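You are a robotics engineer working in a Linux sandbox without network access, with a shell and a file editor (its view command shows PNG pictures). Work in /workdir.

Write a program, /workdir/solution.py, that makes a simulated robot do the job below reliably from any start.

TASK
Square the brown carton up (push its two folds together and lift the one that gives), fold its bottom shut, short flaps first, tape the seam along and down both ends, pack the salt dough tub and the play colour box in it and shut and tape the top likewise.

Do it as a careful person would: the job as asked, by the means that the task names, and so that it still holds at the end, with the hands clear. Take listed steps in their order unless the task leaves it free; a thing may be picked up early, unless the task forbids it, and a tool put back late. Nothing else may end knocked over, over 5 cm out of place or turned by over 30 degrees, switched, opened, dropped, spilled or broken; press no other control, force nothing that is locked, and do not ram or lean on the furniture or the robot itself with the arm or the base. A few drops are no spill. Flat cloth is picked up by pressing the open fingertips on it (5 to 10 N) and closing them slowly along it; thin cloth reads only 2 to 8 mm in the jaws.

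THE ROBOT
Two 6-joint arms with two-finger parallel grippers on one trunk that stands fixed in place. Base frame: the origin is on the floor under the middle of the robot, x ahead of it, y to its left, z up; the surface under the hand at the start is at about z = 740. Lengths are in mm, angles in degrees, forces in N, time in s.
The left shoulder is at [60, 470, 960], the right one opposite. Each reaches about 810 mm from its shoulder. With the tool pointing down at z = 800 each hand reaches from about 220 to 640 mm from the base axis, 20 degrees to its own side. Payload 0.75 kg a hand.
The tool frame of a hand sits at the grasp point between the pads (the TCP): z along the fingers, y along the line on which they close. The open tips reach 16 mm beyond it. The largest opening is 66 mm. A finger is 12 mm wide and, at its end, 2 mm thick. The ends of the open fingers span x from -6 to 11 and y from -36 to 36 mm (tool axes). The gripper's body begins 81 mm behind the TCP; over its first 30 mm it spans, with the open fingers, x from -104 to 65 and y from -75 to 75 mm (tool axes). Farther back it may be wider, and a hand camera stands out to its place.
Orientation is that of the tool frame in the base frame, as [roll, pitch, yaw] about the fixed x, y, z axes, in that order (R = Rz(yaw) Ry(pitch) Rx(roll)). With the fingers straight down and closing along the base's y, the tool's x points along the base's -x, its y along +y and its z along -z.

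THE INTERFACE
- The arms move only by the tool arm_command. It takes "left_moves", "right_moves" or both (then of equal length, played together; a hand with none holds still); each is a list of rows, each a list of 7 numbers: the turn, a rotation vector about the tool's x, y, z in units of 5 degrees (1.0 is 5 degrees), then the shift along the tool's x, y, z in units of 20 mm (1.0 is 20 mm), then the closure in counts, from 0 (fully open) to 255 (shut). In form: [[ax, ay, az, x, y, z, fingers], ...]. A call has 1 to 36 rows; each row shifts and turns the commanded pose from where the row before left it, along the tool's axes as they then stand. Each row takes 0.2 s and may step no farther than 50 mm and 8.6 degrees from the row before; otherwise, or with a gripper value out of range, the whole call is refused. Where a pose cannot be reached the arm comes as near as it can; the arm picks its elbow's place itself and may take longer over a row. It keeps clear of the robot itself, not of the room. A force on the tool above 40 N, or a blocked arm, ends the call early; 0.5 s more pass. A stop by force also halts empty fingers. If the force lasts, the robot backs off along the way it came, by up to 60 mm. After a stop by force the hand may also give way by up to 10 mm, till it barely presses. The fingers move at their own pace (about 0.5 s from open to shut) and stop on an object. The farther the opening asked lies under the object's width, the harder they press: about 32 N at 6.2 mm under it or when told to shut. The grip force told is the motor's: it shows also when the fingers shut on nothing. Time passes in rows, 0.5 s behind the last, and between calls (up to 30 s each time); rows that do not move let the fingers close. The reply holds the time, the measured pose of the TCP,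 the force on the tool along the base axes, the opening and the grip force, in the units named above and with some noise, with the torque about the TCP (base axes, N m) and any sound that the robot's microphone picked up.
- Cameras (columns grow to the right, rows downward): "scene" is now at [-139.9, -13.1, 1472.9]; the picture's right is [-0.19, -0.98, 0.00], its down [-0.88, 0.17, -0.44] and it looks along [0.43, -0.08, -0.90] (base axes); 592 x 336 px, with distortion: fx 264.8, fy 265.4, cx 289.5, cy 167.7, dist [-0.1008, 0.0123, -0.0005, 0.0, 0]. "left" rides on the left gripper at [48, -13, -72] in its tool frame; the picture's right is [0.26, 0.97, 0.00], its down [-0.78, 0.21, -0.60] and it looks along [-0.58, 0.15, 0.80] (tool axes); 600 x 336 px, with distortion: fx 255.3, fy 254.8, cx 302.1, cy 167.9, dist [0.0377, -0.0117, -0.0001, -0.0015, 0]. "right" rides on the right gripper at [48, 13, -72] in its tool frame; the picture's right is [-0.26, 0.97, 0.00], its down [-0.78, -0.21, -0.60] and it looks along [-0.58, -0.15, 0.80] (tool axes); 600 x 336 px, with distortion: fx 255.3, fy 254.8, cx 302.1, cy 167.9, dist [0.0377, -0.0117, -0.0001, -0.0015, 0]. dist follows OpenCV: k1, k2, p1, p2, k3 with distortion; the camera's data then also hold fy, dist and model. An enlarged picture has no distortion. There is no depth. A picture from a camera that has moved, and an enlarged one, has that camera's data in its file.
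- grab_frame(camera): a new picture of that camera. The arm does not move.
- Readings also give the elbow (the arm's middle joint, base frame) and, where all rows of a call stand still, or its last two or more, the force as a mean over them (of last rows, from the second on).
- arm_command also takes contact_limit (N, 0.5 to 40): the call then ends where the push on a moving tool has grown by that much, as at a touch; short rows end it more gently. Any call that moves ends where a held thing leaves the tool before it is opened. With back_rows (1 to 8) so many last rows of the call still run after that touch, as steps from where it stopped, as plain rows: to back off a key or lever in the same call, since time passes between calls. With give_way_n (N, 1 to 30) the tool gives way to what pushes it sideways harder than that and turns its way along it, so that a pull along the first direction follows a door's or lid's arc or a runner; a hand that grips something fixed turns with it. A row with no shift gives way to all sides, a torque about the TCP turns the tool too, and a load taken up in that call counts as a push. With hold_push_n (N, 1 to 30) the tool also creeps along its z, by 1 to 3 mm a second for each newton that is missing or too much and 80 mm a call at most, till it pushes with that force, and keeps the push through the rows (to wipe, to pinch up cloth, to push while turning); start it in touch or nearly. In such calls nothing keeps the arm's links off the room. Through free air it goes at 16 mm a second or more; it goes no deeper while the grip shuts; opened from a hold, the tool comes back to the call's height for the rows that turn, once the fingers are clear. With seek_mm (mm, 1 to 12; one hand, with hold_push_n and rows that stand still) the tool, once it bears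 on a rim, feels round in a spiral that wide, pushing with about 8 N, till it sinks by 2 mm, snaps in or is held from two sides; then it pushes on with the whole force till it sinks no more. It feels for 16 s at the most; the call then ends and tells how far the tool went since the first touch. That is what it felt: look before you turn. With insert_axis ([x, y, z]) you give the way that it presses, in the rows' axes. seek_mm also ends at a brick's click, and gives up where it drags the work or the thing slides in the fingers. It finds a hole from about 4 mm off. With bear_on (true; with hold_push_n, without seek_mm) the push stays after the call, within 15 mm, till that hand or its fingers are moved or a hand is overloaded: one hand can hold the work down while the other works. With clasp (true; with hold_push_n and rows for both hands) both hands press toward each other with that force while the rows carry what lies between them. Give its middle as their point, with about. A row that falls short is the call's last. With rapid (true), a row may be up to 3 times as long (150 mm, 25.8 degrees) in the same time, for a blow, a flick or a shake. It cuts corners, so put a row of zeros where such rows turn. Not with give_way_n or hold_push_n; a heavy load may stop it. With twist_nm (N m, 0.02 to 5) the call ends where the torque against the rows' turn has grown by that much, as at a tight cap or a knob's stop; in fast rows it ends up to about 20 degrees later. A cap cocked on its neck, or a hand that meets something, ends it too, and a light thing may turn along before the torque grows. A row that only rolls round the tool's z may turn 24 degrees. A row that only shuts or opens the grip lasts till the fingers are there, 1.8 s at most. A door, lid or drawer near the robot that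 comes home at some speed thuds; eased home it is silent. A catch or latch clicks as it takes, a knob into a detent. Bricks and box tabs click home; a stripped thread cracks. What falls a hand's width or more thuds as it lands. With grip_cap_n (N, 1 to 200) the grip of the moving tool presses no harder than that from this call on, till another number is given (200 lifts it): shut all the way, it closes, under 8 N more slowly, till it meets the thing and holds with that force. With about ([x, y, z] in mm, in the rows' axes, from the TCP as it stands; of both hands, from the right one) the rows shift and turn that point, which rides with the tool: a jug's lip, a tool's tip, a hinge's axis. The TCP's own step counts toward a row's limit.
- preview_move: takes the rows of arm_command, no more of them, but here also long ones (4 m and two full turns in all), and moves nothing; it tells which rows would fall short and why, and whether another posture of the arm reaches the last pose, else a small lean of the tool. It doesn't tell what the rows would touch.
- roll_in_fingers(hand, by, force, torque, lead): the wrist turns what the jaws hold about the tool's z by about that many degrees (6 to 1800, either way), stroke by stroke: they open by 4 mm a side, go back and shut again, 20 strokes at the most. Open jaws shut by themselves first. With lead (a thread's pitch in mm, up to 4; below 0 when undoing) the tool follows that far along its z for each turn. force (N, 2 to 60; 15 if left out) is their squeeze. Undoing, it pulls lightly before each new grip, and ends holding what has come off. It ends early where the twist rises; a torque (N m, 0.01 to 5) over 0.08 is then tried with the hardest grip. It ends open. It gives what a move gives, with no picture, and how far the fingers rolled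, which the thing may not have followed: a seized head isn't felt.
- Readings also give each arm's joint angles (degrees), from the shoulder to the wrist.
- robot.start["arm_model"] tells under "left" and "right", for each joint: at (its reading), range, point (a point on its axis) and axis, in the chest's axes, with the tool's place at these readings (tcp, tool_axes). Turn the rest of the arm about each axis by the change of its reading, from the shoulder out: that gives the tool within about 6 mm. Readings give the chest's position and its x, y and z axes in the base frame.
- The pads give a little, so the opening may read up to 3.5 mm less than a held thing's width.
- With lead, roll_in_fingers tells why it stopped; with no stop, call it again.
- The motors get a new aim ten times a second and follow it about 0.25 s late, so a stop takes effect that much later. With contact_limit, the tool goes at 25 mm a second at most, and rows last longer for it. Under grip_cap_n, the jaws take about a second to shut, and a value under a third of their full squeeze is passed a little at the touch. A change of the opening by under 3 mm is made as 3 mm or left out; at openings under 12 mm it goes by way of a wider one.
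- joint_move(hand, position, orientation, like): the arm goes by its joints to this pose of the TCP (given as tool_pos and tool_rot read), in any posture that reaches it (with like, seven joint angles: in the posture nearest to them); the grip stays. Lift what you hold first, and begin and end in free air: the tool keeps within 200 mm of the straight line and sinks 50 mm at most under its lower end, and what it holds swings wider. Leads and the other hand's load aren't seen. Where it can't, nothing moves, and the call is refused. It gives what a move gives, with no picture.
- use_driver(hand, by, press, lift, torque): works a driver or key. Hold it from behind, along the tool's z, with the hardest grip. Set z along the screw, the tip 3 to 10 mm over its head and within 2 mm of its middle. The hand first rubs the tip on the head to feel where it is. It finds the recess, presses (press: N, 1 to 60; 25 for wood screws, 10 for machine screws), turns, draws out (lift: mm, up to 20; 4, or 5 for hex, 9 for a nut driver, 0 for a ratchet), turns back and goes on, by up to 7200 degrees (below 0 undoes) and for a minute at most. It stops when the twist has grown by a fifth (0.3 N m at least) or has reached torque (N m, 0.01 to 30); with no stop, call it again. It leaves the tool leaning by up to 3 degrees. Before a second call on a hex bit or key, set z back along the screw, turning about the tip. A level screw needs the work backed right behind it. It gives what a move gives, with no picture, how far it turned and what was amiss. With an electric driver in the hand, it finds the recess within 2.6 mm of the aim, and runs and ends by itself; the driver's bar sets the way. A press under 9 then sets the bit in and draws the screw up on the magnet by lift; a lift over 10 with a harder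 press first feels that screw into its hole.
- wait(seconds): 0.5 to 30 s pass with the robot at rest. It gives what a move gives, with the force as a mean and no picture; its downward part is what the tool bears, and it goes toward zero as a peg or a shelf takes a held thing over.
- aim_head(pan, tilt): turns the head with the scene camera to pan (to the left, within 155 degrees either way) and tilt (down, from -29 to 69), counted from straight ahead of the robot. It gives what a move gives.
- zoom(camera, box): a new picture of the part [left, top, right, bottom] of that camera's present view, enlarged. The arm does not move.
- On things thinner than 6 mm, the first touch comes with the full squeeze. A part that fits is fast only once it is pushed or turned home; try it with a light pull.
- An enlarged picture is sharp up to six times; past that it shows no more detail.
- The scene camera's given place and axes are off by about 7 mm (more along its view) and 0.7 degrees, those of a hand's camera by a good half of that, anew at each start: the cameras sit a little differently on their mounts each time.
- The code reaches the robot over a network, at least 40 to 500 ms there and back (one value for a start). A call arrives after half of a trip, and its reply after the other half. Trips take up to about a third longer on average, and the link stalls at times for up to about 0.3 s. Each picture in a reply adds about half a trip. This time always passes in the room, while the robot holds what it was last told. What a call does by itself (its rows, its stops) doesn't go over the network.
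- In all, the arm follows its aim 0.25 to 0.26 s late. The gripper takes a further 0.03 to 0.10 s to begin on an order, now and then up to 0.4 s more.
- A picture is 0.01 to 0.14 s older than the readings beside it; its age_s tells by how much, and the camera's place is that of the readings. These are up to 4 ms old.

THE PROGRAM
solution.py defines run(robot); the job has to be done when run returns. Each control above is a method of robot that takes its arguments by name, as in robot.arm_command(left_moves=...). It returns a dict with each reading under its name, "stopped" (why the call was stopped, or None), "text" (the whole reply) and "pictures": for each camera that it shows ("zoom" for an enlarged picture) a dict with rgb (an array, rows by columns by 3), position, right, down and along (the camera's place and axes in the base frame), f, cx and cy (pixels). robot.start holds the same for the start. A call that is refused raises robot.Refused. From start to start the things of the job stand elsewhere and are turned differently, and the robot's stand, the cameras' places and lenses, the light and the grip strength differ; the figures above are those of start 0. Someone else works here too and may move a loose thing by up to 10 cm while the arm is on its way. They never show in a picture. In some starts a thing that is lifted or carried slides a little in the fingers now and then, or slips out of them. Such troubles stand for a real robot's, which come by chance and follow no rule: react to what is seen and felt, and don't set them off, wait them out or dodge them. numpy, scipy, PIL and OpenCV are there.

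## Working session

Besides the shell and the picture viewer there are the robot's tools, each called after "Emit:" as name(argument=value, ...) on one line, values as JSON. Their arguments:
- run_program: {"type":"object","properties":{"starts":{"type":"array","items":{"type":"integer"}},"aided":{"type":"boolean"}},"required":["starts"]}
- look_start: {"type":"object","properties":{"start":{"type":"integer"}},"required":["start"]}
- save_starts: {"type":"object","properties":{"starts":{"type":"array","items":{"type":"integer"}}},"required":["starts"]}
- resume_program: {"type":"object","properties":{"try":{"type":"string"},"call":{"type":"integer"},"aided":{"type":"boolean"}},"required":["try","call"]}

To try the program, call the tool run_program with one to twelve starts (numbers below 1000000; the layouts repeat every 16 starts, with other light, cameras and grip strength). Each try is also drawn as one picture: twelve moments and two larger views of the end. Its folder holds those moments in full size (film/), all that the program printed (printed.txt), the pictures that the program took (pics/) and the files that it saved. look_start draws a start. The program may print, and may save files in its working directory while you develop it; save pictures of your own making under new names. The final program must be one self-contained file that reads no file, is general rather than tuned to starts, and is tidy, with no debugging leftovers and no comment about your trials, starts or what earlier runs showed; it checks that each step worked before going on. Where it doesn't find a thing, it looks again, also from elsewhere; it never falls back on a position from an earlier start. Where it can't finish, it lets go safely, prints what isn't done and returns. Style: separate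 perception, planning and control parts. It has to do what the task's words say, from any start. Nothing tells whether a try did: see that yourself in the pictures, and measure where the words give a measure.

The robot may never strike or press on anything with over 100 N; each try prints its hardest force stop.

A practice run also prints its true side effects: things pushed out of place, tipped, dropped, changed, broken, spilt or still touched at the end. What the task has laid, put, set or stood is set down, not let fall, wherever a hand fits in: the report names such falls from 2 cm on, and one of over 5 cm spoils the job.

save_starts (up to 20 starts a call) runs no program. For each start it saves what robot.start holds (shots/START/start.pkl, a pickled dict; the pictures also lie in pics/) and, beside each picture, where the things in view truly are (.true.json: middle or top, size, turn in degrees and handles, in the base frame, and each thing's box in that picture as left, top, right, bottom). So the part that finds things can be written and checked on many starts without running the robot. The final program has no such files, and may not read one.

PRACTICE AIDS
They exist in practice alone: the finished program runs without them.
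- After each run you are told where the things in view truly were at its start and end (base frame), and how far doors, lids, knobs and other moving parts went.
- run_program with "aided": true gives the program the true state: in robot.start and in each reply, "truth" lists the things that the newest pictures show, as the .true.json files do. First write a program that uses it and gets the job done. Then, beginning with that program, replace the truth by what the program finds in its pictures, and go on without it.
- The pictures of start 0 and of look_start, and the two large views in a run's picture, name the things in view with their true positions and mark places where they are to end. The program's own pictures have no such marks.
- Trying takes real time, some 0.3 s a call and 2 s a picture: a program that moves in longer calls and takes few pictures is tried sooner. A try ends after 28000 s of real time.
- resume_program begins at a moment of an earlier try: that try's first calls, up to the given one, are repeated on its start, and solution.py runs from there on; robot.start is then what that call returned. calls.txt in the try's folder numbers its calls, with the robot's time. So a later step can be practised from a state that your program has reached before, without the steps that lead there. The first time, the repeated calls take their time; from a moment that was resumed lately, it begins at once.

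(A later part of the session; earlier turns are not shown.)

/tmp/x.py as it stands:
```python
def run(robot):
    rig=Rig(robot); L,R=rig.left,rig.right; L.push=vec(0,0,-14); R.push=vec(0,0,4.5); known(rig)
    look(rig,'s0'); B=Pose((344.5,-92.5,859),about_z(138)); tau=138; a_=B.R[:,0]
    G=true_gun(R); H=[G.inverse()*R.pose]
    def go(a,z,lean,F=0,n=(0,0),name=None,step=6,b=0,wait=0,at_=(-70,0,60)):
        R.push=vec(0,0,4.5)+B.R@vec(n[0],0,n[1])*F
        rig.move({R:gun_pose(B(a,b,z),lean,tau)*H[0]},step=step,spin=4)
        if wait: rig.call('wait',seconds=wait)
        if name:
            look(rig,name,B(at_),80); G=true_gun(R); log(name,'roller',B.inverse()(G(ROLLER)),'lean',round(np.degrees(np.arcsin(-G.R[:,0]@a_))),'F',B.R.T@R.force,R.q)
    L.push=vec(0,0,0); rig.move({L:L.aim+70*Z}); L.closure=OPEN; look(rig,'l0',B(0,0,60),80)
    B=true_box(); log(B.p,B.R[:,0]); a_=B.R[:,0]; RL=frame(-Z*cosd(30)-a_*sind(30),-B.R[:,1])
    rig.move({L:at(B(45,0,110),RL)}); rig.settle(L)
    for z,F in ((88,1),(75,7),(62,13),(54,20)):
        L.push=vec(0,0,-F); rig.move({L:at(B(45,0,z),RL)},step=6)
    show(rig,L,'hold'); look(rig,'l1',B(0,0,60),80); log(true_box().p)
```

```bash
cd /workdir; cat src/c_calibration.py; echo ------; cat dev/dbg.py; echo ------; cat dev/x.sh; echo -----; cat dev/last.sh; echo -----; cat dev/views_run.py
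```

```text
# ======================================================================== perception: cameras

class View:
    """A picture and the camera that took it."""

    def __init__(self, picture):
        self.rgb = np.ascontiguousarray(picture['rgb'])
        self.pose = Pose(picture['position'], np.column_stack([picture[k] for k in ('right', 'down', 'along')]))
        self.focal = vec(picture['f'], picture.get('fy', picture['f']))
        self.centre = vec(picture['cx'], picture['cy'])
        self.distortion = np.array(picture.get('dist', np.zeros(5)), float)
        self.size = vec(*self.rgb.shape[1::-1])

    def matrix(self):
        return np.array([[self.focal[0], 0, self.centre[0]], [0, self.focal[1], self.centre[1]], [0, 0, 1]])

    def rays(self, pixels):
        """Unit rays through pixels, in the camera's axes."""
        flat = cv2.undistortPointsIter(np.reshape(pixels, (-1, 1, 2)).astype(float), self.matrix(), self.distortion,
                                       None, None, (cv2.TERM_CRITERIA_COUNT, 20, 0)).reshape(-1, 2)
        rays = np.column_stack([flat, np.ones(len(flat))])
        return rays / np.linalg.norm(rays, axis=1, keepdims=True)

    def project(self, points):
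        local = (np.asarray(points, float) - self.pose.p) @ self.pose.R
        flat = local[..., :2] / np.maximum(local[..., 2:], 1e-6)
        r2 = np.minimum((flat ** 2).sum(-1, keepdims=True), 3.0)
        k1, k2, p1, p2 = self.distortion[:4]
        bent = flat * (1 + k1 * r2 + k2 * r2 ** 2 + 2 * (flat @ vec(p2, p1))[..., None]) + r2 * vec(p2, p1)
        return bent * self.focal + self.centre

    def at_height(self, pixels, z):
        """The points at height z that show at these pixels."""
        rays = self.rays(pixels) @ self.pose.R.T
        return self.pose.p + rays * ((z - self.pose.p[2]) / rays[:, 2:])


class Calibration:
    """Zero errors of the arms' joints and of the cameras' mounts, from pictures of the same things."""

    SPREAD = np.r_[np.tile([1.5, 0.5, 0.5, 3, 2, 3, 2.5, 2.5, 2.5, 0.3, 0.3, 0.3], 2), 4, 4, 7, 0.5, 0.5, 0.5]

    def __init__(self):
        self.values = np.zeros(len(self.SPREAD))

    def joints(self, hand, values=None):
        start = 12 * HANDS.index(hand)
        return (self.values if values is None else values)[start:start + 6]

    def camera(self, name, told, q, values=None):
        """The true pose of a camera from its told pose and the told joint angles of its arm."""
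        values = self.values if values is None else values
        if name == 'scene':
            return told * Pose(values[24:27], turn(values[27:30]))
        mount = values[12 * HANDS.index(name) + 6:][:6]
        return (forward(name, q + self.joints(name, values))[0] * forward(name, q)[0].inverse()
                * told * Pose(mount[:3], turn(mount[3:])))

    def fit(self, shots):
        """Fit to shots of (camera, view, joint angles). Gives how many good sightings each shot has."""
        owner, rays, pixel, pairs = self.matches(shots)

        def lines(values, chosen):
            poses = [self.camera(name, view.pose, q, values) for name, view, q in shots]
            origins, turns = np.array([p.p for p in poses]), np.array([p.R for p in poses])
            return origins[owner[chosen]], np.einsum('nij,nj->ni', turns[owner[chosen]], rays[chosen])

        def misses(values, chosen, track):
            return triangulate(*lines(values, chosen), track, pixel[chosen])

        def adjust(chosen, track, scale):
            for _ in range(4):
                miss = misses(self.values, chosen, track)[1]
                size = np.sqrt(np.bincount(track, (miss ** 2).sum(1)) / np.bincount(track))[track]
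                weight = np.repeat(1 / (scale * (1 + (size / scale) ** 2)), 3)
                steps = np.eye(len(self.values)) * self.SPREAD * 1e-3
                slope = np.column_stack([(misses(self.values + s, chosen, track)[1] - miss).ravel() * 1e3 for s in steps])
                A, b = slope * weight[:, None], miss.ravel() * weight
                self.values = self.values - self.SPREAD * np.linalg.solve(
                    A.T @ A + np.eye(len(self.values)), A.T @ b + self.values / self.SPREAD)

        for scale in (16, 8, 4, 2, 1, 0.6):
            points, miss = misses(self.values, pairs.ravel(), np.repeat(np.arange(len(pairs)), 2))
            good = ((np.linalg.norm(miss, axis=1).reshape(-1, 2).max(1) < 2.5 * scale)
                    & (points > (150, -900, 650)).all(1) & (points < (1100, 900, 1150)).all(1))
            if good.sum() < 20:
                return np.zeros(len(shots), int)
            adjust(pairs[good].ravel(), np.repeat(np.arange(good.sum()), 2), scale)
        links = coo_matrix((np.ones(good.sum()), pairs[good].T), shape=(len(owner),) * 2)
        chosen = np.unique(pairs[good])
        group = connected_components(links, directed=False)[1]
        for limit in (6, 3, 1.5):
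            track = np.unique(group[chosen], return_inverse=True)[1]
            chosen = chosen[np.linalg.norm(misses(self.values, chosen, track)[1], axis=1) < limit]
            chosen = chosen[np.bincount(group[chosen])[group[chosen]] > 1]
            adjust(chosen, np.unique(group[chosen], return_inverse=True)[1], limit / 2.5)
        return np.bincount(owner[chosen], minlength=len(shots))

    @staticmethod
    def matches(shots):
        """Features of all shots: whose they are, their rays, a pixel's angle, and the pairs that look alike."""
        sift = cv2.SIFT_create(900, contrastThreshold=0.02)
        greys = [cv2.cvtColor(view.rgb, cv2.COLOR_RGB2GRAY) for _, view, _ in shots]
        owner, rays, pixel, marks = [], [], [], []
        for i, (name, view, _) in enumerate(shots):
            mask = None
            if name != 'scene':
                lightest = np.max([g for g, shot in zip(greys, shots) if shot[0] == name], axis=0)
                fingers = lightest < 0.55 * np.percentile(lightest, 80)
                mask = 1 - cv2.dilate(fingers.astype(np.uint8), np.ones((13, 13), np.uint8))
            keys, looks = sift.detectAndCompute(greys[i], mask)
            if len(keys) > 1:
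                marks.append((len(owner), name, np.sqrt(looks / looks.sum(1, keepdims=True))))
                owner += [i] * len(keys)
                rays += list(view.rays([key.pt for key in keys]))
                pixel += [max(1, key.size / 6) / view.focal[0] for key in keys]
        pairs = [np.zeros((0, 2), int)]
        for (first, one, a), (second, other, b) in combinations(marks, 2):
            if not one == other == 'scene':
                distance = np.sqrt(np.maximum(2 - 2 * a @ b.T, 0))
                rows, best, nearest = np.arange(len(a)), distance.argmin(1), np.partition(distance, 1, axis=1)
                sure = (nearest[:, 0] < 0.8 * nearest[:, 1]) & (distance.argmin(0)[best] == rows)
                pairs.append(np.column_stack([first + rows[sure], second + best[sure]]))
        return np.array(owner), np.array(rays), np.array(pixel), np.vstack(pairs)


def triangulate(origins, directions, track, pixel):
    """The point nearest to the lines of each track, and by how many pixels each line misses it."""
    across = np.eye(3) - directions[:, :, None] * directions[:, None, :]
    distance = np.full(len(track), 500.0)
    for _ in range(2):
        weighted = across / ((distance * pixel) ** 2)[:, None, None]
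        A, b = np.zeros((track.max() + 1, 3, 3)), np.zeros((track.max() + 1, 3))
        np.add.at(A, track, weighted)
        np.add.at(b, track, np.einsum('nij,nj->ni', weighted, origins))
        points = np.linalg.solve(A + 1e-9 * np.eye(3), b[..., None])[..., 0]
        distance = np.maximum(np.einsum('ni,ni->n', points[track] - origins, directions), 100)
    return points, np.einsum('nij,nj->ni', across, points[track] - origins) / (distance * pixel)[:, None]
------


# ---- debugging helpers (development only)
import json as _json
np.set_printoptions(precision=1,suppress=True,linewidth=200)
LOG=open('log.txt','w')
def log(*a): print(*a,file=LOG,flush=True)
def save(name,pic):
    cv2.imwrite(name+'.png',pic['rgb'][:,:,::-1])
    _json.dump({k:(v.tolist() if hasattr(v,'tolist') else v) for k,v in pic.items() if k!='rgb'},open(name+'.json','w'))
def _proj(pic,P):
    d=np.array(P,float)-pic['position']; x,y=(d@pic['right'])/(d@pic['along']),(d@pic['down'])/(d@pic['along'])
    k=pic.get('dist',[0]*5); r2=x*x+y*y; s=1+k[0]*r2+k[1]*r2*r2
    return pic['cx']+pic['f']*x*s,pic['cy']+pic.get('fy',pic['f'])*y*s
TRUTH={}; _last={}
_call=Rig.call
def _logged(self,name,**kw):
    r=_call(self,name,**kw)
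    for t in r.get('truth') or []: TRUTH[t['name']]=t
    if 'scene' in (r.get('pictures') or {}): _last['scene']=r['pictures']['scene']
    notes=[l[:150] for l in r['text'].split('\n') if l and not l.startswith(('left_','right_','clock','chest','head','right joints','left joints','stops so far')) and name not in('zoom','grab_frame') and "row's line" not in l]
    if notes: log('   !',name,*notes)
    return r
Rig.call=_logged
def show(rig,arm,tag='',t=TIP):
    log(f"{rig.reply.get('clock',0):6.1f} {tag} {arm.hand[0]}",arm.point(t),'err',arm.point(t)-arm.aim(t),rotvec(arm.pose.R@arm.aim.R.T),'F',arm.force,'op',arm.opening)
def carton(tag=''):
    c=TRUTH.get('brown carton')
    log('   T',tag,c and (c['centre'],c['yaw'],c['tilt']),' '.join(''.join(w[0] for w in n.split()[2:])+'=%.0f'%t['now'] for n,t in sorted(TRUTH.items()) if 'now' in t and 'carton' in n))
def look(rig,name,P=None,w=80):
    if P is None or 'scene' not in _last:
        pic=rig.call('grab_frame',camera='scene')['pictures']['scene']
    if P is not None:
        pic=_last['scene']; u,v=_proj(pic,P); H,W=pic['rgb'].shape[:2]; h=w*.566
        u=np.clip(u,w,W-w); v=np.clip(v,h,H-h)
        pic=rig.call('zoom',camera='scene',box=[int(u-w),int(v-h),int(u+w),int(v+h)])['pictures']['zoom']
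    save(name,pic); carton(name); return pic
def true_frame():
    c=TRUTH['brown carton']; return Pose(c['centre'][:2]+[0.],about_z(c['yaw']+90))
def true_gun(arm=None):
    g=TRUTH['red tape gun']; c=np.array(g['centre']); h=np.array(g['handles'][0])
    if arm is None: return Pose(c,about_z(g['yaw']))
    best=None
    for s in (1,-1):
        y=arm.pose.R[:,1]*s; x=unit(c-h); x=unit(x-y*(x@y)); R0=np.column_stack([x,y,np.cross(x,y)])
        def res(w):
            R=turn(w)@R0
            return np.r_[R@vec(-93,-18,0)-(h-c),np.degrees(np.arccos(np.clip(R[2,2],-1,1)))-g['tilt'],(R[:,1]-y)*3]
        r=least_squares(res,np.zeros(3)+.01)
        if best is None or r.cost<best[0]: best=(r.cost,turn(r.x)@R0)
    return Pose(c,best[1])
def gunlog(arm,tag=''):
    G=true_gun(arm); L=arm.pose.inverse()*G; g=TRUTH['red tape gun']
    log('   G',tag,g['centre'],g['yaw'],g['tilt'],'X',G.R[:,0]*100,'Z',G.R[:,2]*100,'tcp in gun',L.inverse().p,'toolz',L.R[2]*100,'roller',G(141.5,-50.5,0))
    return G
_init=Rig.__init__
def _init2(self,robot):
    _init(self,robot)
    for t in robot.start.get('truth') or []: TRUTH[t['name']]=t
Rig.__init__=_init2

ZERO={12:dict(left=vec(.25,-.25,.1,-1.45,-.15,-1.5),right=vec(-1.72,-.4,.5,4.45,.3,2.3))}
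def known(rig,n=12):
    for h,a in rig.arms.items(): a.zero=ZERO[n][h]; a.read(rig.reply); a.rebase()
def true_box():
    """upright or inverted tube: centre, a = long axis toward +y, c = up"""
    T=lambda n:np.array(TRUTH['brown carton '+n]['centre'] if n else TRUTH['brown carton']['centre'])
    yaw=TRUTH['brown carton']['yaw']; a=vec(cosd(yaw),sind(yaw),0); a*=np.sign(a[1])
    b=np.cross(Z,a); f=T('')
    ins=np.array([t['centre'] for n,t in TRUTH.items() if n.endswith(' wall')]).mean(0); side=np.sign((ins-f)@b)
    c=f+side*b*71.75
    return Pose(c,np.column_stack([a,b,Z]))
ROLLER=vec(141.5,-50.5,0)
def gun_pose(p,lean,tau):
    """gun with roller centre at p, travel azimuth tau, handle leaning forward by lean"""
    s=vec(cosd(tau),sind(tau),0); X_=-Z*cosd(lean)-s*sind(lean); Y_=-s*cosd(lean)+Z*sind(lean)
    return at(p,np.column_stack([X_,Y_,np.cross(X_,Y_)]),ROLLER)
------
#!/bin/bash
# build an experiment: base + control + debug + stdin
cd /workdir; cat > dev/cur.py; cat src/a_base.py src/b_control.py $EXTRA dev/dbg.py dev/cur.py dev/safe.py > solution.py; python3 -m py_compile solution.py
-----
#!/bin/bash
# show the last run's log and a montage: last.sh cols scale files...
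cd /workdir; d=$(ls -d runs/*|tail -1); echo $d $(wc -l < $d/calls.txt) calls; cut -c1-175 $d/log.txt | tail -${N:-200}; tail -3 $d/printed.txt
python3 -c "import cv2,numpy as np; cv2.imwrite('view/m.png',np.zeros((8,8,3),'uint8'))"
cd $d; if [ $# -gt 0 ]; then c=$1; s=$2; shift 2; f=$(for i in "$@"; do [ -f $i ] && echo $i; [ -f $i.png ] && echo $i.png; done); [ -n "$f" ] && python3 ../../dev/mont.py ../../view/m.png $c $s $f; fi; true
-----
VIEWS=np.array([[58,36,53,-15,72,104],[82,14,98,-47,54,130],[82,27,110,-108,77,-96],[80,2,123,-72,74,-7],[53,31,50,-18,98,13],[21,-12,127,55,46,-30],[25,7,133,115,46,-23],[33,7,125,98,25,-59]],float)
def run(robot):
    import pickle
    rig=Rig(robot); L,R=rig.left,rig.right
    m={L:vec(-1,1,1,-1,1,-1),R:np.ones(6)}
    park={a:forward(a.hand,vec(-25,-25,110,0,90,-25)*m[a])[0] for a in (L,R)}
    for a in (L,R): rig.swing(a,park[a])
    rig.call('aim_head',pan=0,tilt=52)
    out=[]; extra={}
    r=rig.call('grab_frame',camera='scene'); out.append(('full',None,r['pictures']['scene'],r.get('truth'))); _last['scene']=r['pictures']['scene']
    for box in ([190,60,400,179],[190,140,400,259],[60,80,270,199],[320,90,530,209]):
        r=rig.call('zoom',camera='scene',box=box); out.append(('scene',None,r['pictures']['zoom'],r.get('truth')))
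    T=dict(TRUTH)
    for n,w in (('salt dough tub',50),('play colour box',50),('red tape gun',75)):
        if n in T: extra[n]=look(rig,n.split()[-1],T[n]['centre'],w)
    if 'brown carton' in T: extra['carton']=look(rig,'carton',true_frame()(0,-70,748),100)
    for a in (L,R):
        for q in VIEWS:
            rig.swing(a,forward(a.hand,q*m[a])[0])
            r=rig.call('grab_frame',camera=a.hand); out.append((a.hand,(a.pose.p,a.pose.R,a.q),r['pictures'][a.hand],r.get('truth')))
        rig.swing(a,park[a])
    pickle.dump(out,open('views.pkl','wb')); pickle.dump((extra,TRUTH),open('extra.pkl','wb'))
    save('full',out[0][2]); log(rig.reply['clock'])
```

```bash
cd /workdir; ls runs | tail -50 | tr '\n' ' '; echo; for r in 030 032 034; do d=$(ls -d runs/${r}_* | head -1); echo "=== $d"; awk '/^def gun_pose/{f=1} f' $d/solution.py | tail -n +5 > /tmp/x.py; if [ ! -s /tmp/x.py ]; then tail -75 $d/solution.py; else cat /tmp/x.py; fi; done
```

```text
035_start12 036_start12 037_start12 038_start12 039_start25 039_start41 039_start9 040_start9 041_start25 041_start41 041_start57 042_start12 042_start4 043_start12 043_start9 044_start12 045_start12 046_start12 047_start12 048_start12 049_start12 050_start12 051_start12 052_start12 053_start12 054_start12 055_start12 056_start12 057_start12 058_start12 059_start12 060_start12 061_start12 062_start12 063_start12 064_start12 065_start12 066_start12 067_start12 068_start12 069_start12 070_start12 071_start0 071_start1 071_start2 071_start3 071_start4 071_start5 071_start6 071_start7 
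=== runs/030_start12
    k=pic.get('dist',[0]*5); r2=x*x+y*y; s=1+k[0]*r2+k[1]*r2*r2
    return pic['cx']+pic['f']*x*s,pic['cy']+pic.get('fy',pic['f'])*y*s
TRUTH={}; _last={}
_call=Rig.call
def _logged(self,name,**kw):
    r=_call(self,name,**kw)
    for t in r.get('truth') or []: TRUTH[t['name']]=t
    if 'scene' in (r.get('pictures') or {}): _last['scene']=r['pictures']['scene']
    notes=[l[:150] for l in r['text'].split('\n') if l and not l.startswith(('left_','right_','clock','chest','head','right joints','left joints','stops so far')) and name not in('zoom','grab_frame') and "row's line" not in l]
    if notes: log('   !',name,*notes)
    return r
Rig.call=_logged
def show(rig,arm,tag='',t=TIP):
    log(f"{rig.reply.get('clock',0):6.1f} {tag} {arm.hand[0]}",arm.point(t),'err',arm.point(t)-arm.aim(t),rotvec(arm.pose.R@arm.aim.R.T),'F',arm.force,'op',arm.opening)
def carton(tag=''):
    c=TRUTH.get('brown carton')
    log('   T',tag,c and (c['centre'],c['yaw'],c['tilt']),' '.join(''.join(w[0] for w in n.split()[2:])+'=%.0f'%t['now'] for n,t in sorted(TRUTH.items()) if 'now' in t and 'carton' in n))
def look(rig,name,P=None,w=80):
    if P is None or 'scene' not in _last:
        pic=rig.call('grab_frame',camera='scene')['pictures']['scene']
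    if P is not None:
        pic=_last['scene']; u,v=_proj(pic,P); H,W=pic['rgb'].shape[:2]; h=w*.566
        u=np.clip(u,w,W-w); v=np.clip(v,h,H-h)
        pic=rig.call('zoom',camera='scene',box=[int(u-w),int(v-h),int(u+w),int(v+h)])['pictures']['zoom']
    save(name,pic); carton(name); return pic
def true_frame():
    c=TRUTH['brown carton']; return Pose(c['centre'][:2]+[0.],about_z(c['yaw']+90))
def true_gun(arm=None):
    g=TRUTH['red tape gun']; c=np.array(g['centre']); h=np.array(g['handles'][0])
    if arm is None: return Pose(c,about_z(g['yaw']))
    best=None
    for s in (1,-1):
        y=arm.pose.R[:,1]*s; x=unit(c-h); x=unit(x-y*(x@y)); R0=np.column_stack([x,y,np.cross(x,y)])
        def res(w):
            R=turn(w)@R0
            return np.r_[R@vec(-93,-18,0)-(h-c),np.degrees(np.arccos(np.clip(R[2,2],-1,1)))-g['tilt'],(R[:,1]-y)*3]
        r=least_squares(res,np.zeros(3)+.01)
        if best is None or r.cost<best[0]: best=(r.cost,turn(r.x)@R0)
    return Pose(c,best[1])
def gunlog(arm,tag=''):
    G=true_gun(arm); L=arm.pose.inverse()*G; g=TRUTH['red tape gun']
    log('   G',tag,g['centre'],g['yaw'],g['tilt'],'X',G.R[:,0]*100,'Z',G.R[:,2]*100,'tcp in gun',L.inverse().p,'toolz',L.R[2]*100,'roller',G(141.5,-50.5,0))
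    return G
_init=Rig.__init__
def _init2(self,robot):
    _init(self,robot)
    for t in robot.start.get('truth') or []: TRUTH[t['name']]=t
Rig.__init__=_init2
def run(robot):
    rig=Rig(robot); L,R=rig.left,rig.right
    rig.swing(L,Pose((330,250,1000),DOWN)); rig.swing(R,Pose((330,-330,980),DOWN))
    rig.call('aim_head',pan=0,tilt=52); look(rig,'s0')
    C=true_frame(); t=np.array(TRUTH['salt dough tub']['centre'])
    p=vec(t[0],t[1],782)
    rig.move({L:at(p+70*Z,DOWN)}); rig.settle(L); rig.move({L:at(p,DOWN)},step=15); rig.grip(L,SHUT,grip_cap_n=20); rig.grip(L,SHUT); show(rig,L,'tub')
    q=vec(300,340,782)
    rig.move({L:[at(p+15*Z,DOWN),at(q+15*Z,DOWN)]}); show(rig,L,'carry'); rig.move({L:at(q,DOWN)},step=8); rig.grip(L,OPEN,grip_cap_n=200); rig.move({L:at(q+120*Z,DOWN)})
    L.closure=R.closure=SHUT
    RL=C.R@turn([-42,0,0])@DOWN; RR=C.R@turn([12,0,0])@DOWN
    rig.move({L:[at(C(0,130,860),RL),at(C(0,115,762),RL)],R:[at(C(0,-255,860),RR),at(C(0,-255,762),RR)]})
    rig.touch(L,40); rig.touch(R,40); show(rig,L,'touch'); show(rig,R,'touch')
    zl,zr=L.point()[2],R.point()[2]
    L.push=vec(0,0,-2)
    rig.move({L:at(C(0,99,zl),RL),R:[at(C(0,-255,zr+3),RR),at(C(0,-240,zr+3),RR)]},step=8); show(rig,L,'in'); show(rig,R,'in'); look(rig,'in',C(0,-60,780),100)
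    F=14
    L.push=C.R@vec(0,-F,-3); R.push=C.R@vec(0,F,0); rig.move({L:[L.aim]*2,R:[R.aim]*2}); show(rig,L,'push'); show(rig,R,'push'); look(rig,'push',C(0,-60,780),100)
    y0=C.inverse()(R.point())[1]; yl=C.inverse()(L.point())[1]
    for th in (6,10,15,22,30,45,60,75,86):
        F=np.interp(th,(6,15,30,60),(14,10,5,2.5))
        c=vec(0,-100-140*cosd(th),140*sind(th)); d=unit(vec(0,100,0)-c)
        R.push=C.R@d*F; L.push=-C.R@vec(0,d[1]*F,3)
        rig.move({R:at(C(0,y0+140*(1-cosd(th))-3.5*sind(th),zr+3+140*(sind(th)-sind(2))),RR),L:at(C(0,yl,zl),RL)},step=10); show(rig,R,f'th{th}'); look(rig,f't{th}',C(0,-60,780),100)
    R.push=L.push=np.zeros(3)
    rig.move({R:[at(C(0,-100-140*cosd(th)-10,zr+140*sind(th)),RR) for th in (75,60,45)]},step=10); look(rig,'rel',C(0,-60,780),100)
    rig.move({R:R.aim+vec(0,-30,80),L:[L.aim+vec(0,15,10),L.aim+vec(0,40,100)]}); rig.call('wait',seconds=5); look(rig,'end',C(0,-60,780),100)
=== runs/032_start12
# ---- debugging helpers (development only)
import json as _json
np.set_printoptions(precision=1,suppress=True,linewidth=200)
LOG=open('log.txt','w')
def log(*a): print(*a,file=LOG,flush=True)
def save(name,pic):
    cv2.imwrite(name+'.png',pic['rgb'][:,:,::-1])
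    _json.dump({k:(v.tolist() if hasattr(v,'tolist') else v) for k,v in pic.items() if k!='rgb'},open(name+'.json','w'))
def _proj(pic,P):
    d=np.array(P,float)-pic['position']; x,y=(d@pic['right'])/(d@pic['along']),(d@pic['down'])/(d@pic['along'])
    k=pic.get('dist',[0]*5); r2=x*x+y*y; s=1+k[0]*r2+k[1]*r2*r2
    return pic['cx']+pic['f']*x*s,pic['cy']+pic.get('fy',pic['f'])*y*s
TRUTH={}; _last={}
_call=Rig.call
def _logged(self,name,**kw):
    r=_call(self,name,**kw)
    for t in r.get('truth') or []: TRUTH[t['name']]=t
    if 'scene' in (r.get('pictures') or {}): _last['scene']=r['pictures']['scene']
    notes=[l[:150] for l in r['text'].split('\n') if l and not l.startswith(('left_','right_','clock','chest','head','right joints','left joints','stops so far')) and name not in('zoom','grab_frame') and "row's line" not in l]
    if notes: log('   !',name,*notes)
    return r
Rig.call=_logged
def show(rig,arm,tag='',t=TIP):
    log(f"{rig.reply.get('clock',0):6.1f} {tag} {arm.hand[0]}",arm.point(t),'err',arm.point(t)-arm.aim(t),rotvec(arm.pose.R@arm.aim.R.T),'F',arm.force,'op',arm.opening)
def carton(tag=''):
    c=TRUTH.get('brown carton')
    log('   T',tag,c and (c['centre'],c['yaw'],c['tilt']),' '.join(''.join(w[0] for w in n.split()[2:])+'=%.0f'%t['now'] for n,t in sorted(TRUTH.items()) if 'now' in t and 'carton' in n))
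def look(rig,name,P=None,w=80):
    if P is None or 'scene' not in _last:
        pic=rig.call('grab_frame',camera='scene')['pictures']['scene']
    if P is not None:
        pic=_last['scene']; u,v=_proj(pic,P); H,W=pic['rgb'].shape[:2]; h=w*.566
        u=np.clip(u,w,W-w); v=np.clip(v,h,H-h)
        pic=rig.call('zoom',camera='scene',box=[int(u-w),int(v-h),int(u+w),int(v+h)])['pictures']['zoom']
    save(name,pic); carton(name); return pic
def true_frame():
    c=TRUTH['brown carton']; return Pose(c['centre'][:2]+[0.],about_z(c['yaw']+90))
def true_gun(arm=None):
    g=TRUTH['red tape gun']; c=np.array(g['centre']); h=np.array(g['handles'][0])
    if arm is None: return Pose(c,about_z(g['yaw']))
    best=None
    for s in (1,-1):
        y=arm.pose.R[:,1]*s; x=unit(c-h); x=unit(x-y*(x@y)); R0=np.column_stack([x,y,np.cross(x,y)])
        def res(w):
            R=turn(w)@R0
            return np.r_[R@vec(-93,-18,0)-(h-c),np.degrees(np.arccos(np.clip(R[2,2],-1,1)))-g['tilt'],(R[:,1]-y)*3]
        r=least_squares(res,np.zeros(3)+.01)
        if best is None or r.cost<best[0]: best=(r.cost,turn(r.x)@R0)
    return Pose(c,best[1])
def gunlog(arm,tag=''):
    G=true_gun(arm); L=arm.pose.inverse()*G; g=TRUTH['red tape gun']
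    log('   G',tag,g['centre'],g['yaw'],g['tilt'],'X',G.R[:,0]*100,'Z',G.R[:,2]*100,'tcp in gun',L.inverse().p,'toolz',L.R[2]*100,'roller',G(141.5,-50.5,0))
    return G
_init=Rig.__init__
def _init2(self,robot):
    _init(self,robot)
    for t in robot.start.get('truth') or []: TRUTH[t['name']]=t
Rig.__init__=_init2
def run(robot):
    rig=Rig(robot); L,R=rig.left,rig.right
    look(rig,'s0'); C=true_frame()
    R.push=vec(0,2.5,-1); R.rebase(); L.rebase()
    K=vec(0,6.5,7); log('contact',R.point(K),'corner',C(0,-100-140*cosd(82)-3.5,747+140*sind(82)))
    P0=R.point(K)+vec(0,140*cosd(82),-140*sind(82))
    P=lambda th:P0+vec(0,-140*cosd(th),140*sind(th))
    RR=lambda t:turn([t,0,0])@DOWN
    rig.move({R:at(P(86),RR(0),K)},step=5,spin=3); R.push=vec(0,2.5,-7); rig.move({R:at(P(93),RR(-5),K)},step=5,spin=3); show(rig,R,'lean',K); look(rig,'a',C(0,0,780),100)
    rig.move({L:[L.aim+vec(0,30,10),L.aim+vec(-60,120,200)]}); look(rig,'b',C(0,0,780),100)
    for th in (105,120,135,150,160):
        R.push=vec(0,np.interp(th,(90,130),(2.5,0)),-np.interp(th,(90,130),(7,4)))
        rig.move({R:at(P(th),RR(np.interp(th,(100,150),(-5,15))),K)},step=8,spin=3); show(rig,R,f'th{th}',K); look(rig,f't{th}',C(0,0,780),100)
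    rig.call('wait',seconds=10); look(rig,'w',C(0,0,780),100)
    R.push=np.zeros(3)
    rig.move({R:[at(P(th),RR(15),K) for th in (145,130,115,100,85)]},step=10); look(rig,'rel',C(0,0,780),100)
    rig.move({R:R.aim+vec(0,-40,60)}); look(rig,'end',C(0,0,780),100); rig.call('wait',seconds=30); look(rig,'end',C(0,0,780),100)
=== runs/034_start12
    cv2.imwrite(name+'.png',pic['rgb'][:,:,::-1])
    _json.dump({k:(v.tolist() if hasattr(v,'tolist') else v) for k,v in pic.items() if k!='rgb'},open(name+'.json','w'))
def _proj(pic,P):
    d=np.array(P,float)-pic['position']; x,y=(d@pic['right'])/(d@pic['along']),(d@pic['down'])/(d@pic['along'])
    k=pic.get('dist',[0]*5); r2=x*x+y*y; s=1+k[0]*r2+k[1]*r2*r2
    return pic['cx']+pic['f']*x*s,pic['cy']+pic.get('fy',pic['f'])*y*s
TRUTH={}; _last={}
_call=Rig.call
def _logged(self,name,**kw):
    r=_call(self,name,**kw)
    for t in r.get('truth') or []: TRUTH[t['name']]=t
    if 'scene' in (r.get('pictures') or {}): _last['scene']=r['pictures']['scene']
    notes=[l[:150] for l in r['text'].split('\n') if l and not l.startswith(('left_','right_','clock','chest','head','right joints','left joints','stops so far')) and name not in('zoom','grab_frame') and "row's line" not in l]
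    if notes: log('   !',name,*notes)
    return r
Rig.call=_logged
def show(rig,arm,tag='',t=TIP):
    log(f"{rig.reply.get('clock',0):6.1f} {tag} {arm.hand[0]}",arm.point(t),'err',arm.point(t)-arm.aim(t),rotvec(arm.pose.R@arm.aim.R.T),'F',arm.force,'op',arm.opening)
def carton(tag=''):
    c=TRUTH.get('brown carton')
    log('   T',tag,c and (c['centre'],c['yaw'],c['tilt']),' '.join(''.join(w[0] for w in n.split()[2:])+'=%.0f'%t['now'] for n,t in sorted(TRUTH.items()) if 'now' in t and 'carton' in n))
def look(rig,name,P=None,w=80):
    if P is None or 'scene' not in _last:
        pic=rig.call('grab_frame',camera='scene')['pictures']['scene']
    if P is not None:
        pic=_last['scene']; u,v=_proj(pic,P); H,W=pic['rgb'].shape[:2]; h=w*.566
        u=np.clip(u,w,W-w); v=np.clip(v,h,H-h)
        pic=rig.call('zoom',camera='scene',box=[int(u-w),int(v-h),int(u+w),int(v+h)])['pictures']['zoom']
    save(name,pic); carton(name); return pic
def true_frame():
    c=TRUTH['brown carton']; return Pose(c['centre'][:2]+[0.],about_z(c['yaw']+90))
def true_gun(arm=None):
    g=TRUTH['red tape gun']; c=np.array(g['centre']); h=np.array(g['handles'][0])
    if arm is None: return Pose(c,about_z(g['yaw']))
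    best=None
    for s in (1,-1):
        y=arm.pose.R[:,1]*s; x=unit(c-h); x=unit(x-y*(x@y)); R0=np.column_stack([x,y,np.cross(x,y)])
        def res(w):
            R=turn(w)@R0
            return np.r_[R@vec(-93,-18,0)-(h-c),np.degrees(np.arccos(np.clip(R[2,2],-1,1)))-g['tilt'],(R[:,1]-y)*3]
        r=least_squares(res,np.zeros(3)+.01)
        if best is None or r.cost<best[0]: best=(r.cost,turn(r.x)@R0)
    return Pose(c,best[1])
def gunlog(arm,tag=''):
    G=true_gun(arm); L=arm.pose.inverse()*G; g=TRUTH['red tape gun']
    log('   G',tag,g['centre'],g['yaw'],g['tilt'],'X',G.R[:,0]*100,'Z',G.R[:,2]*100,'tcp in gun',L.inverse().p,'toolz',L.R[2]*100,'roller',G(141.5,-50.5,0))
    return G
_init=Rig.__init__
def _init2(self,robot):
    _init(self,robot)
    for t in robot.start.get('truth') or []: TRUTH[t['name']]=t
Rig.__init__=_init2
def run(robot):
    rig=Rig(robot); L,R=rig.left,rig.right
    look(rig,'s0'); C=true_frame()
    R.push=vec(0,1.5,-6); R.rebase(); L.rebase()
    RL=turn([-40,0,0])@DOWN
    P=lambda th:C(0,-25-140*cosd(th),747+140*sind(th))
    rig.move({L:[at(vec(350,200,960),RL),at(P(105)+20*Z,RL)]}); rig.touch(L,40); show(rig,L,'touch')
    dz=L.point()[2]-P(105)[2]
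    rig.press(L,(0,1.5,-6)); R.push=np.zeros(3); rig.move({R:[R.aim+vec(0,-20,10),R.aim+vec(0,-150,60)]}); look(rig,'a',C(0,0,780),100)
    for hold in (5,30,60):
        for th in (120,135,141):
            L.push=vec(0,0,-np.interp(th,(110,140),(6,4)))
            rig.move({L:at(P(th)+dz*Z,RL)},step=8,spin=3); look(rig,f't{th}',C(0,0,780),100)
        show(rig,L,f'th{th}')
        for _ in range(max(1,hold//30)): rig.call('wait',seconds=min(hold,30))
        look(rig,'w',C(0,0,780),100)
        L.push=np.zeros(3)
        rig.move({L:[at(P(th)+(dz+(141-th)*.15)*Z,RL) for th in (130,115,100)]+[at(P(90)+30*Z,RL)]},step=10); look(rig,f'rel{hold}',C(0,0,780),100)
        rig.call('wait',seconds=20); look(rig,'end',C(0,0,780),100); C=true_frame()
        th=TRUTH['brown carton left wall']['now']
        rig.move({L:at(P(th)+dz*Z,RL)},step=8); rig.press(L,(0,2.5,-9))
        rig.move({L:at(P(105)+dz*Z,RL)},step=8)
    L.push=np.zeros(3); rig.move({L:[at(P(90)+(dz+3)*Z,RL),at(P(90)+60*Z,RL)]},step=10); look(rig,'end',C(0,0,780),100)
```

```bash
cd /workdir; cat dev/chk.py; echo -----; cat dev/safe.py; echo ----; cat dev/tape2.py; echo; cat shots/0/pics/000_scene.true.json | head -c 5000
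```

```text
"""offline reach / clearance model"""
import numpy as np
exec(open('/workdir/src/a_base.py').read())
np.set_printoptions(precision=0,suppress=True,linewidth=200)
def boxpts(lo,hi,n=3):
    g=np.stack(np.meshgrid(*[np.linspace(l,h,max(2,int((h-l)/18)+2)) for l,h in zip(lo,hi)]),-1).reshape(-1,3)
    return g[(np.isclose(g,lo)|np.isclose(g,hi)).any(1)]
def parts(hand,opening):
    s=-1 if hand=='left' else 1; o=opening/2
    P={'rail':((-25,-75,-100),(25,75,-69)),'d405':((-104,-21,-120),(-40,21,-81)),'cam':((35,13*s-12,-88),(65,13*s+12,-62)),'body':((-32,-35,-215),(32,35,-100))}
    for k,(d0,d1) in enumerate(((0,15),(15,30),(30,45),(45,65),(65,85))):
        w=6+21*min(d1,65)/65-2; t=2+23*min(d1,45)/45-3
        P[f'f{k}+']=((-w,o,16-d1),(w,o+t,16-d0)); P[f'f{k}-']=((-w,-o-t,16-d1),(w,-o,16-d0))
    return P
class Body:
    def __init__(s,name,pose,parts): s.name,s.pose,s.parts=name,pose,parts
    def pts(s,skip=()):
        out=[(k,boxpts(*v)@s.pose.R.T+s.pose.p) for k,v in s.parts.items() if not k.startswith(tuple(skip))]
        return out
    def dist(s,P):
        L=(P-s.pose.p)@s.pose.R; best=(1e9,'')
        for k,(lo,hi) in s.parts.items():
            d=np.maximum(np.array(lo)-L,L-np.array(hi)); v=(np.linalg.norm(np.maximum(d,0),axis=1)+np.minimum(d.max(1),0)).min()
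            if v<best[0]: best=(v,k)
        return best
def gap(A,B,skip=()):
    best=(1e9,'')
    for k,P in A.pts(skip):
        v,j=B.dist(P)
        if v<best[0]: best=(v,f'{A.name}.{k}/{B.name}.{j}')
    return best
def hand_bodies(hand,pose,opening=0):
    q=inverse(hand,pose); out=[Body(hand[0],pose,parts(hand,opening))]
    if q is not None:
        pts=forward(hand,q)[2]; e,w=pts[2],pts[3]
        out.append(Body(hand[0],Pose(e,frame(w-e,np.cross(w-e,Z)+1e-6)),{'fore':((-28,-30,0),(28,30,300))}))
    return out
GUN={'handle':((-155,-29,-16),(-30,-7,16)),'roll':((-10,-35,-29),(80,55,25)),'roll2':((-19,-15,-29),(89,35,25)),'roll3':((12,-44,-29),(58,64,25)),'nose':((80,-60,-29),(128,-28,25))}
def room(edge,leaf,ly=-100):
    t=np.degrees(np.arctan(.51))
    return [Body('room',Pose(),{'table':((edge,-900,640),(1000,900,740)),'platform':((-400,-640,700),(176,640,833)),'mast':((-225,-30,800),(-165,30,1500))}),
            Body('leaflet',Pose((leaf,ly,740),about_y(t)),{'':((0,-400,0),(60,400,297))})]
def flap_body(B,which,ang):
    """which: s1 (a-), s2 (a+), lp (b+), lm (b-)"""
    yaw={'s2':0,'lp':90,'s1':180,'lm':270}[which]; d,h,w=(100,45,66.5) if which[0]=='s' else (70,49,100)
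    return Body(which,B*Pose((0,0,0),about_z(yaw))*Pose((d,0,h),about_y(-ang)),{'':((0,-w,0),(3.5,w,70))})
def lean(box,along,across,closing):
    return frame(-(Z+box.R[:,0]*np.tan(np.radians(along))+box.R[:,1]*np.tan(np.radians(across))),box.R@np.array(closing,float))
ROLLER=vec(141.5,-50.5,0)
def gun_at(B,a,z,l):
    s=B.R[:,0]; X_=-Z*cosd(l)-s*sind(l); Y_=-s*cosd(l)+Z*sind(l)
    return at(B(a,0,z),np.column_stack([X_,Y_,np.cross(X_,Y_)]),ROLLER)
def in_hand(beta): return at((-50,-18,0),about_y(beta-90)@about_z(180)@DOWN)
def reach(hand,pose):
    w=pose.p-pose.R[:,2]*HAND-SHOULDER[hand]; return np.linalg.norm(w)
def report(tag,env,L=None,R=None,G=None,oL=0,oR=0,flaps=(),quiet=False):
    s=f'{tag:14s}'; worst=[]; bodies={}
    for h,p,o in (('left',L,oL),('right',R,oR)):
        if p is None: continue
        q=inverse(h,p); s+=f' {h[0]} {reach(h,p):4.0f} '+(str(q[[0,3,4,5]]) if q is not None else 'XXX')+('!' if joint_margin(h,p)<5 else '')
        bodies[h]=hand_bodies(h,p,o)
        for b in bodies[h]:
            worst+=[gap(b,e,skip=('f0',)) for e in env]+[gap(b,f,skip=('f0','f1')) for f in flaps]
    if len(bodies)==2: worst+=[gap(a,b) for a in bodies['left'] for b in bodies['right']]
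    if G is not None:
        g=Body('gun',G,GUN); worst+=[gap(g,e) for e in env]+[gap(g,b) for b in bodies.get('left',[])]
    worst=sorted(worst)[:3]
    if not quiet: print(s,' '.join(f'{n}={v:.0f}' for v,n in worst if v<25))
-----

_run=run
def run(robot):
    import traceback
    try: _run(robot)
    except Exception as e:
        tb=traceback.extract_tb(e.__traceback__)
        log('CRASH',repr(e)[:300],[(f.name,f.lineno) for f in tb if f.filename.endswith('solution.py')][1:])
----
def run(robot):
    rig=Rig(robot); L,R=rig.left,rig.right; R.push=vec(0,0,-3); L.push=vec(0,0,-22); known(rig)
    look(rig,'s0'); B=Pose((342,-91,859),about_z(139.5)); tau=139.5; a_=B.R[:,0]
    G=true_gun(R); H=[G.inverse()*R.pose]
    def st(a,z,lean,fa=0,fz=0,b=0,step=6):
        R.push=vec(0,0,4.5)+B.R@vec(fa,0,fz)
        rig.move({R:gun_pose(B(a,b,z),lean,tau)*H[0]},step=step,spin=4)
        log(vec(a,z,lean,fa,fz),B.inverse()(R.pose(H[0].inverse()(ROLLER))),B.R.T@R.force,R.opening)
        return 'snap' in rig.reply['text']
    def gl(n='t',p=(100,0,50),w=55): 
        look(rig,n,B(p),w); G=true_gun(R); Lg=G.inverse()*R.pose; log('     roller',B.inverse()(G(ROLLER)),'toolz',Lg.R[:,2]*100,'lean',round(np.degrees(np.arcsin(-G.R[:,0]@a_))),'box',B.inverse()(true_box().p))

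{"time_s": 0.0, "things": [{"name": "brown carton", "centre": [472.0, -96.0, 742.0], "size": [200.0, 96.0, 4.0], "yaw": -92.0, "tilt": 0, "foot_top_z": [740.0, 743.0]}, {"name": "salt dough tub", "centre": [300.0, 72.0, 771.0], "size": [56.0, 56.0, 63.0], "yaw": 142.0, "tilt": 0, "foot_top_z": [740.0, 803.0], "box": [224, 138, 244, 162]}, {"name": "brown carton inside", "top": [430.0, -95.0, 813.0], "size": [188.0, 128.0], "yaw": -92.0}, {"name": "play colour box", "centre": [466.0, 128.0, 765.0], "size": [95.0, 45.0, 50.0], "yaw": -179.0, "tilt": 0, "foot_top_z": [740.0, 790.0], "box": [204, 97, 223, 129]}, {"name": "brown carton back bottom flap", "centre": [384.0, -233.0, 751.0], "handles": [[355.0, -265.0, 751.0]], "moves": "turns", "axis": [-0.03, -1.0, 0.0], "pivot": [419.0, -234.0, 751.0], "now": 0.0, "shut_open": [90.0, 0.0], "box": [291, 107, 350, 131]}, {"name": "brown carton front bottom flap", "centre": [388.0, -93.0, 742.0], "handles": [[362.0, -60.0, 742.0]], "moves": "turns", "axis": [0.03, 1.0, 0.0], "pivot": [423.0, -94.0, 742.0], "now": 0.0, "shut_open": [90.0, 0.0], "box": [254, 115, 311, 138]}, {"name": "brown carton left bottom flap", "centre": [393.0, -63.0, 748.0], "handles": [[365.0, -85.0, 749.0]], "moves": "turns", "axis": [-0.03, -1.0, 0.03], "pivot": [428.0, -64.0, 748.0], "now": 0.0, "shut_open": [90.0, 0.0], "box": [252, 113, 293, 136]}, {"name": "brown carton back wall", "centre": [468.0, -236.0, 751.0], "moves": "turns", "axis": [-1.0, 0.03, 0.0], "pivot": [465.0, -336.0, 749.0], "now": 178.0, "shut_open": [90.0, 0.0], "box": [286, 86, 346, 114]}, {"name": "brown carton left wall", "centre": [473.0, -66.0, 748.0], "moves": "turns", "axis": [-1.0, 0.03, 0.0], "pivot": [470.0, -136.0, 749.0], "now": 2.0, "shut_open": [90.0, 0.0], "box": [248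, 94, 290, 120]}, {"name": "noodle die", "centre": [328.0, 350.0, 747.0], "size": [43.0, 43.0, 15.0], "yaw": 90.0, "tilt": 0, "foot_top_z": [740.0, 755.0], "box": [144, 155, 158, 168]}, {"name": "pin cap", "centre": [423.0, 350.0, 749.0], "size": [22.0, 22.0, 18.0], "yaw": 90.0, "tilt": 0, "foot_top_z": [740.0, 758.0], "box": [148, 133, 156, 141]}, {"name": "brown carton back top flap", "centre": [551.0, -238.0, 751.0], "handles": [[579.0, -239.0, 751.0]], "moves": "turns", "axis": [0.03, 1.0, 0.0], "pivot": [516.0, -237.0, 751.0], "now": 0.0, "shut_open": [90.0, 0.0], "box": [284, 73, 338, 93]}, {"name": "brown carton left top flap", "centre": [552.0, -68.0, 748.0], "handles": [[580.0, -69.0, 748.0]], "moves": "turns", "axis": [0.03, 1.0, -0.03], "pivot": [517.0, -67.0, 748.0], "now": 0.0, "shut_open": [90.0, 0.0], "box": [248, 80, 286, 99]}, {"name": "brown carton front top flap", "centre": [555.0, -98.0, 742.0], "handles": [[583.0, -99.0, 742.0]], "moves": "turns", "axis": [-0.03, -1.0, 0.0], "pivot": [520.0, -97.0, 742.0], "now": 0.0, "shut_open": [90.0, 0.0]}, {"name": "press piston", "centre": [528.0, 345.0, 777.0], "size": [35.0, 35.0, 75.0], "yaw": 90.0, "tilt": 0, "foot_top_z": [740.0, 815.0], "box": [143, 99, 160, 118]}, {"name": "red tape gun", "centre": [436.0, -430.0, 769.0], "size": [307.0, 125.0, 58.0], "yaw": 5.0, "tilt": 0, "foot_top_z": [740.0, 798.0], "handles": [[345.0, -456.0, 769.0]], "box": [347, 59, 397, 131]}]}
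```

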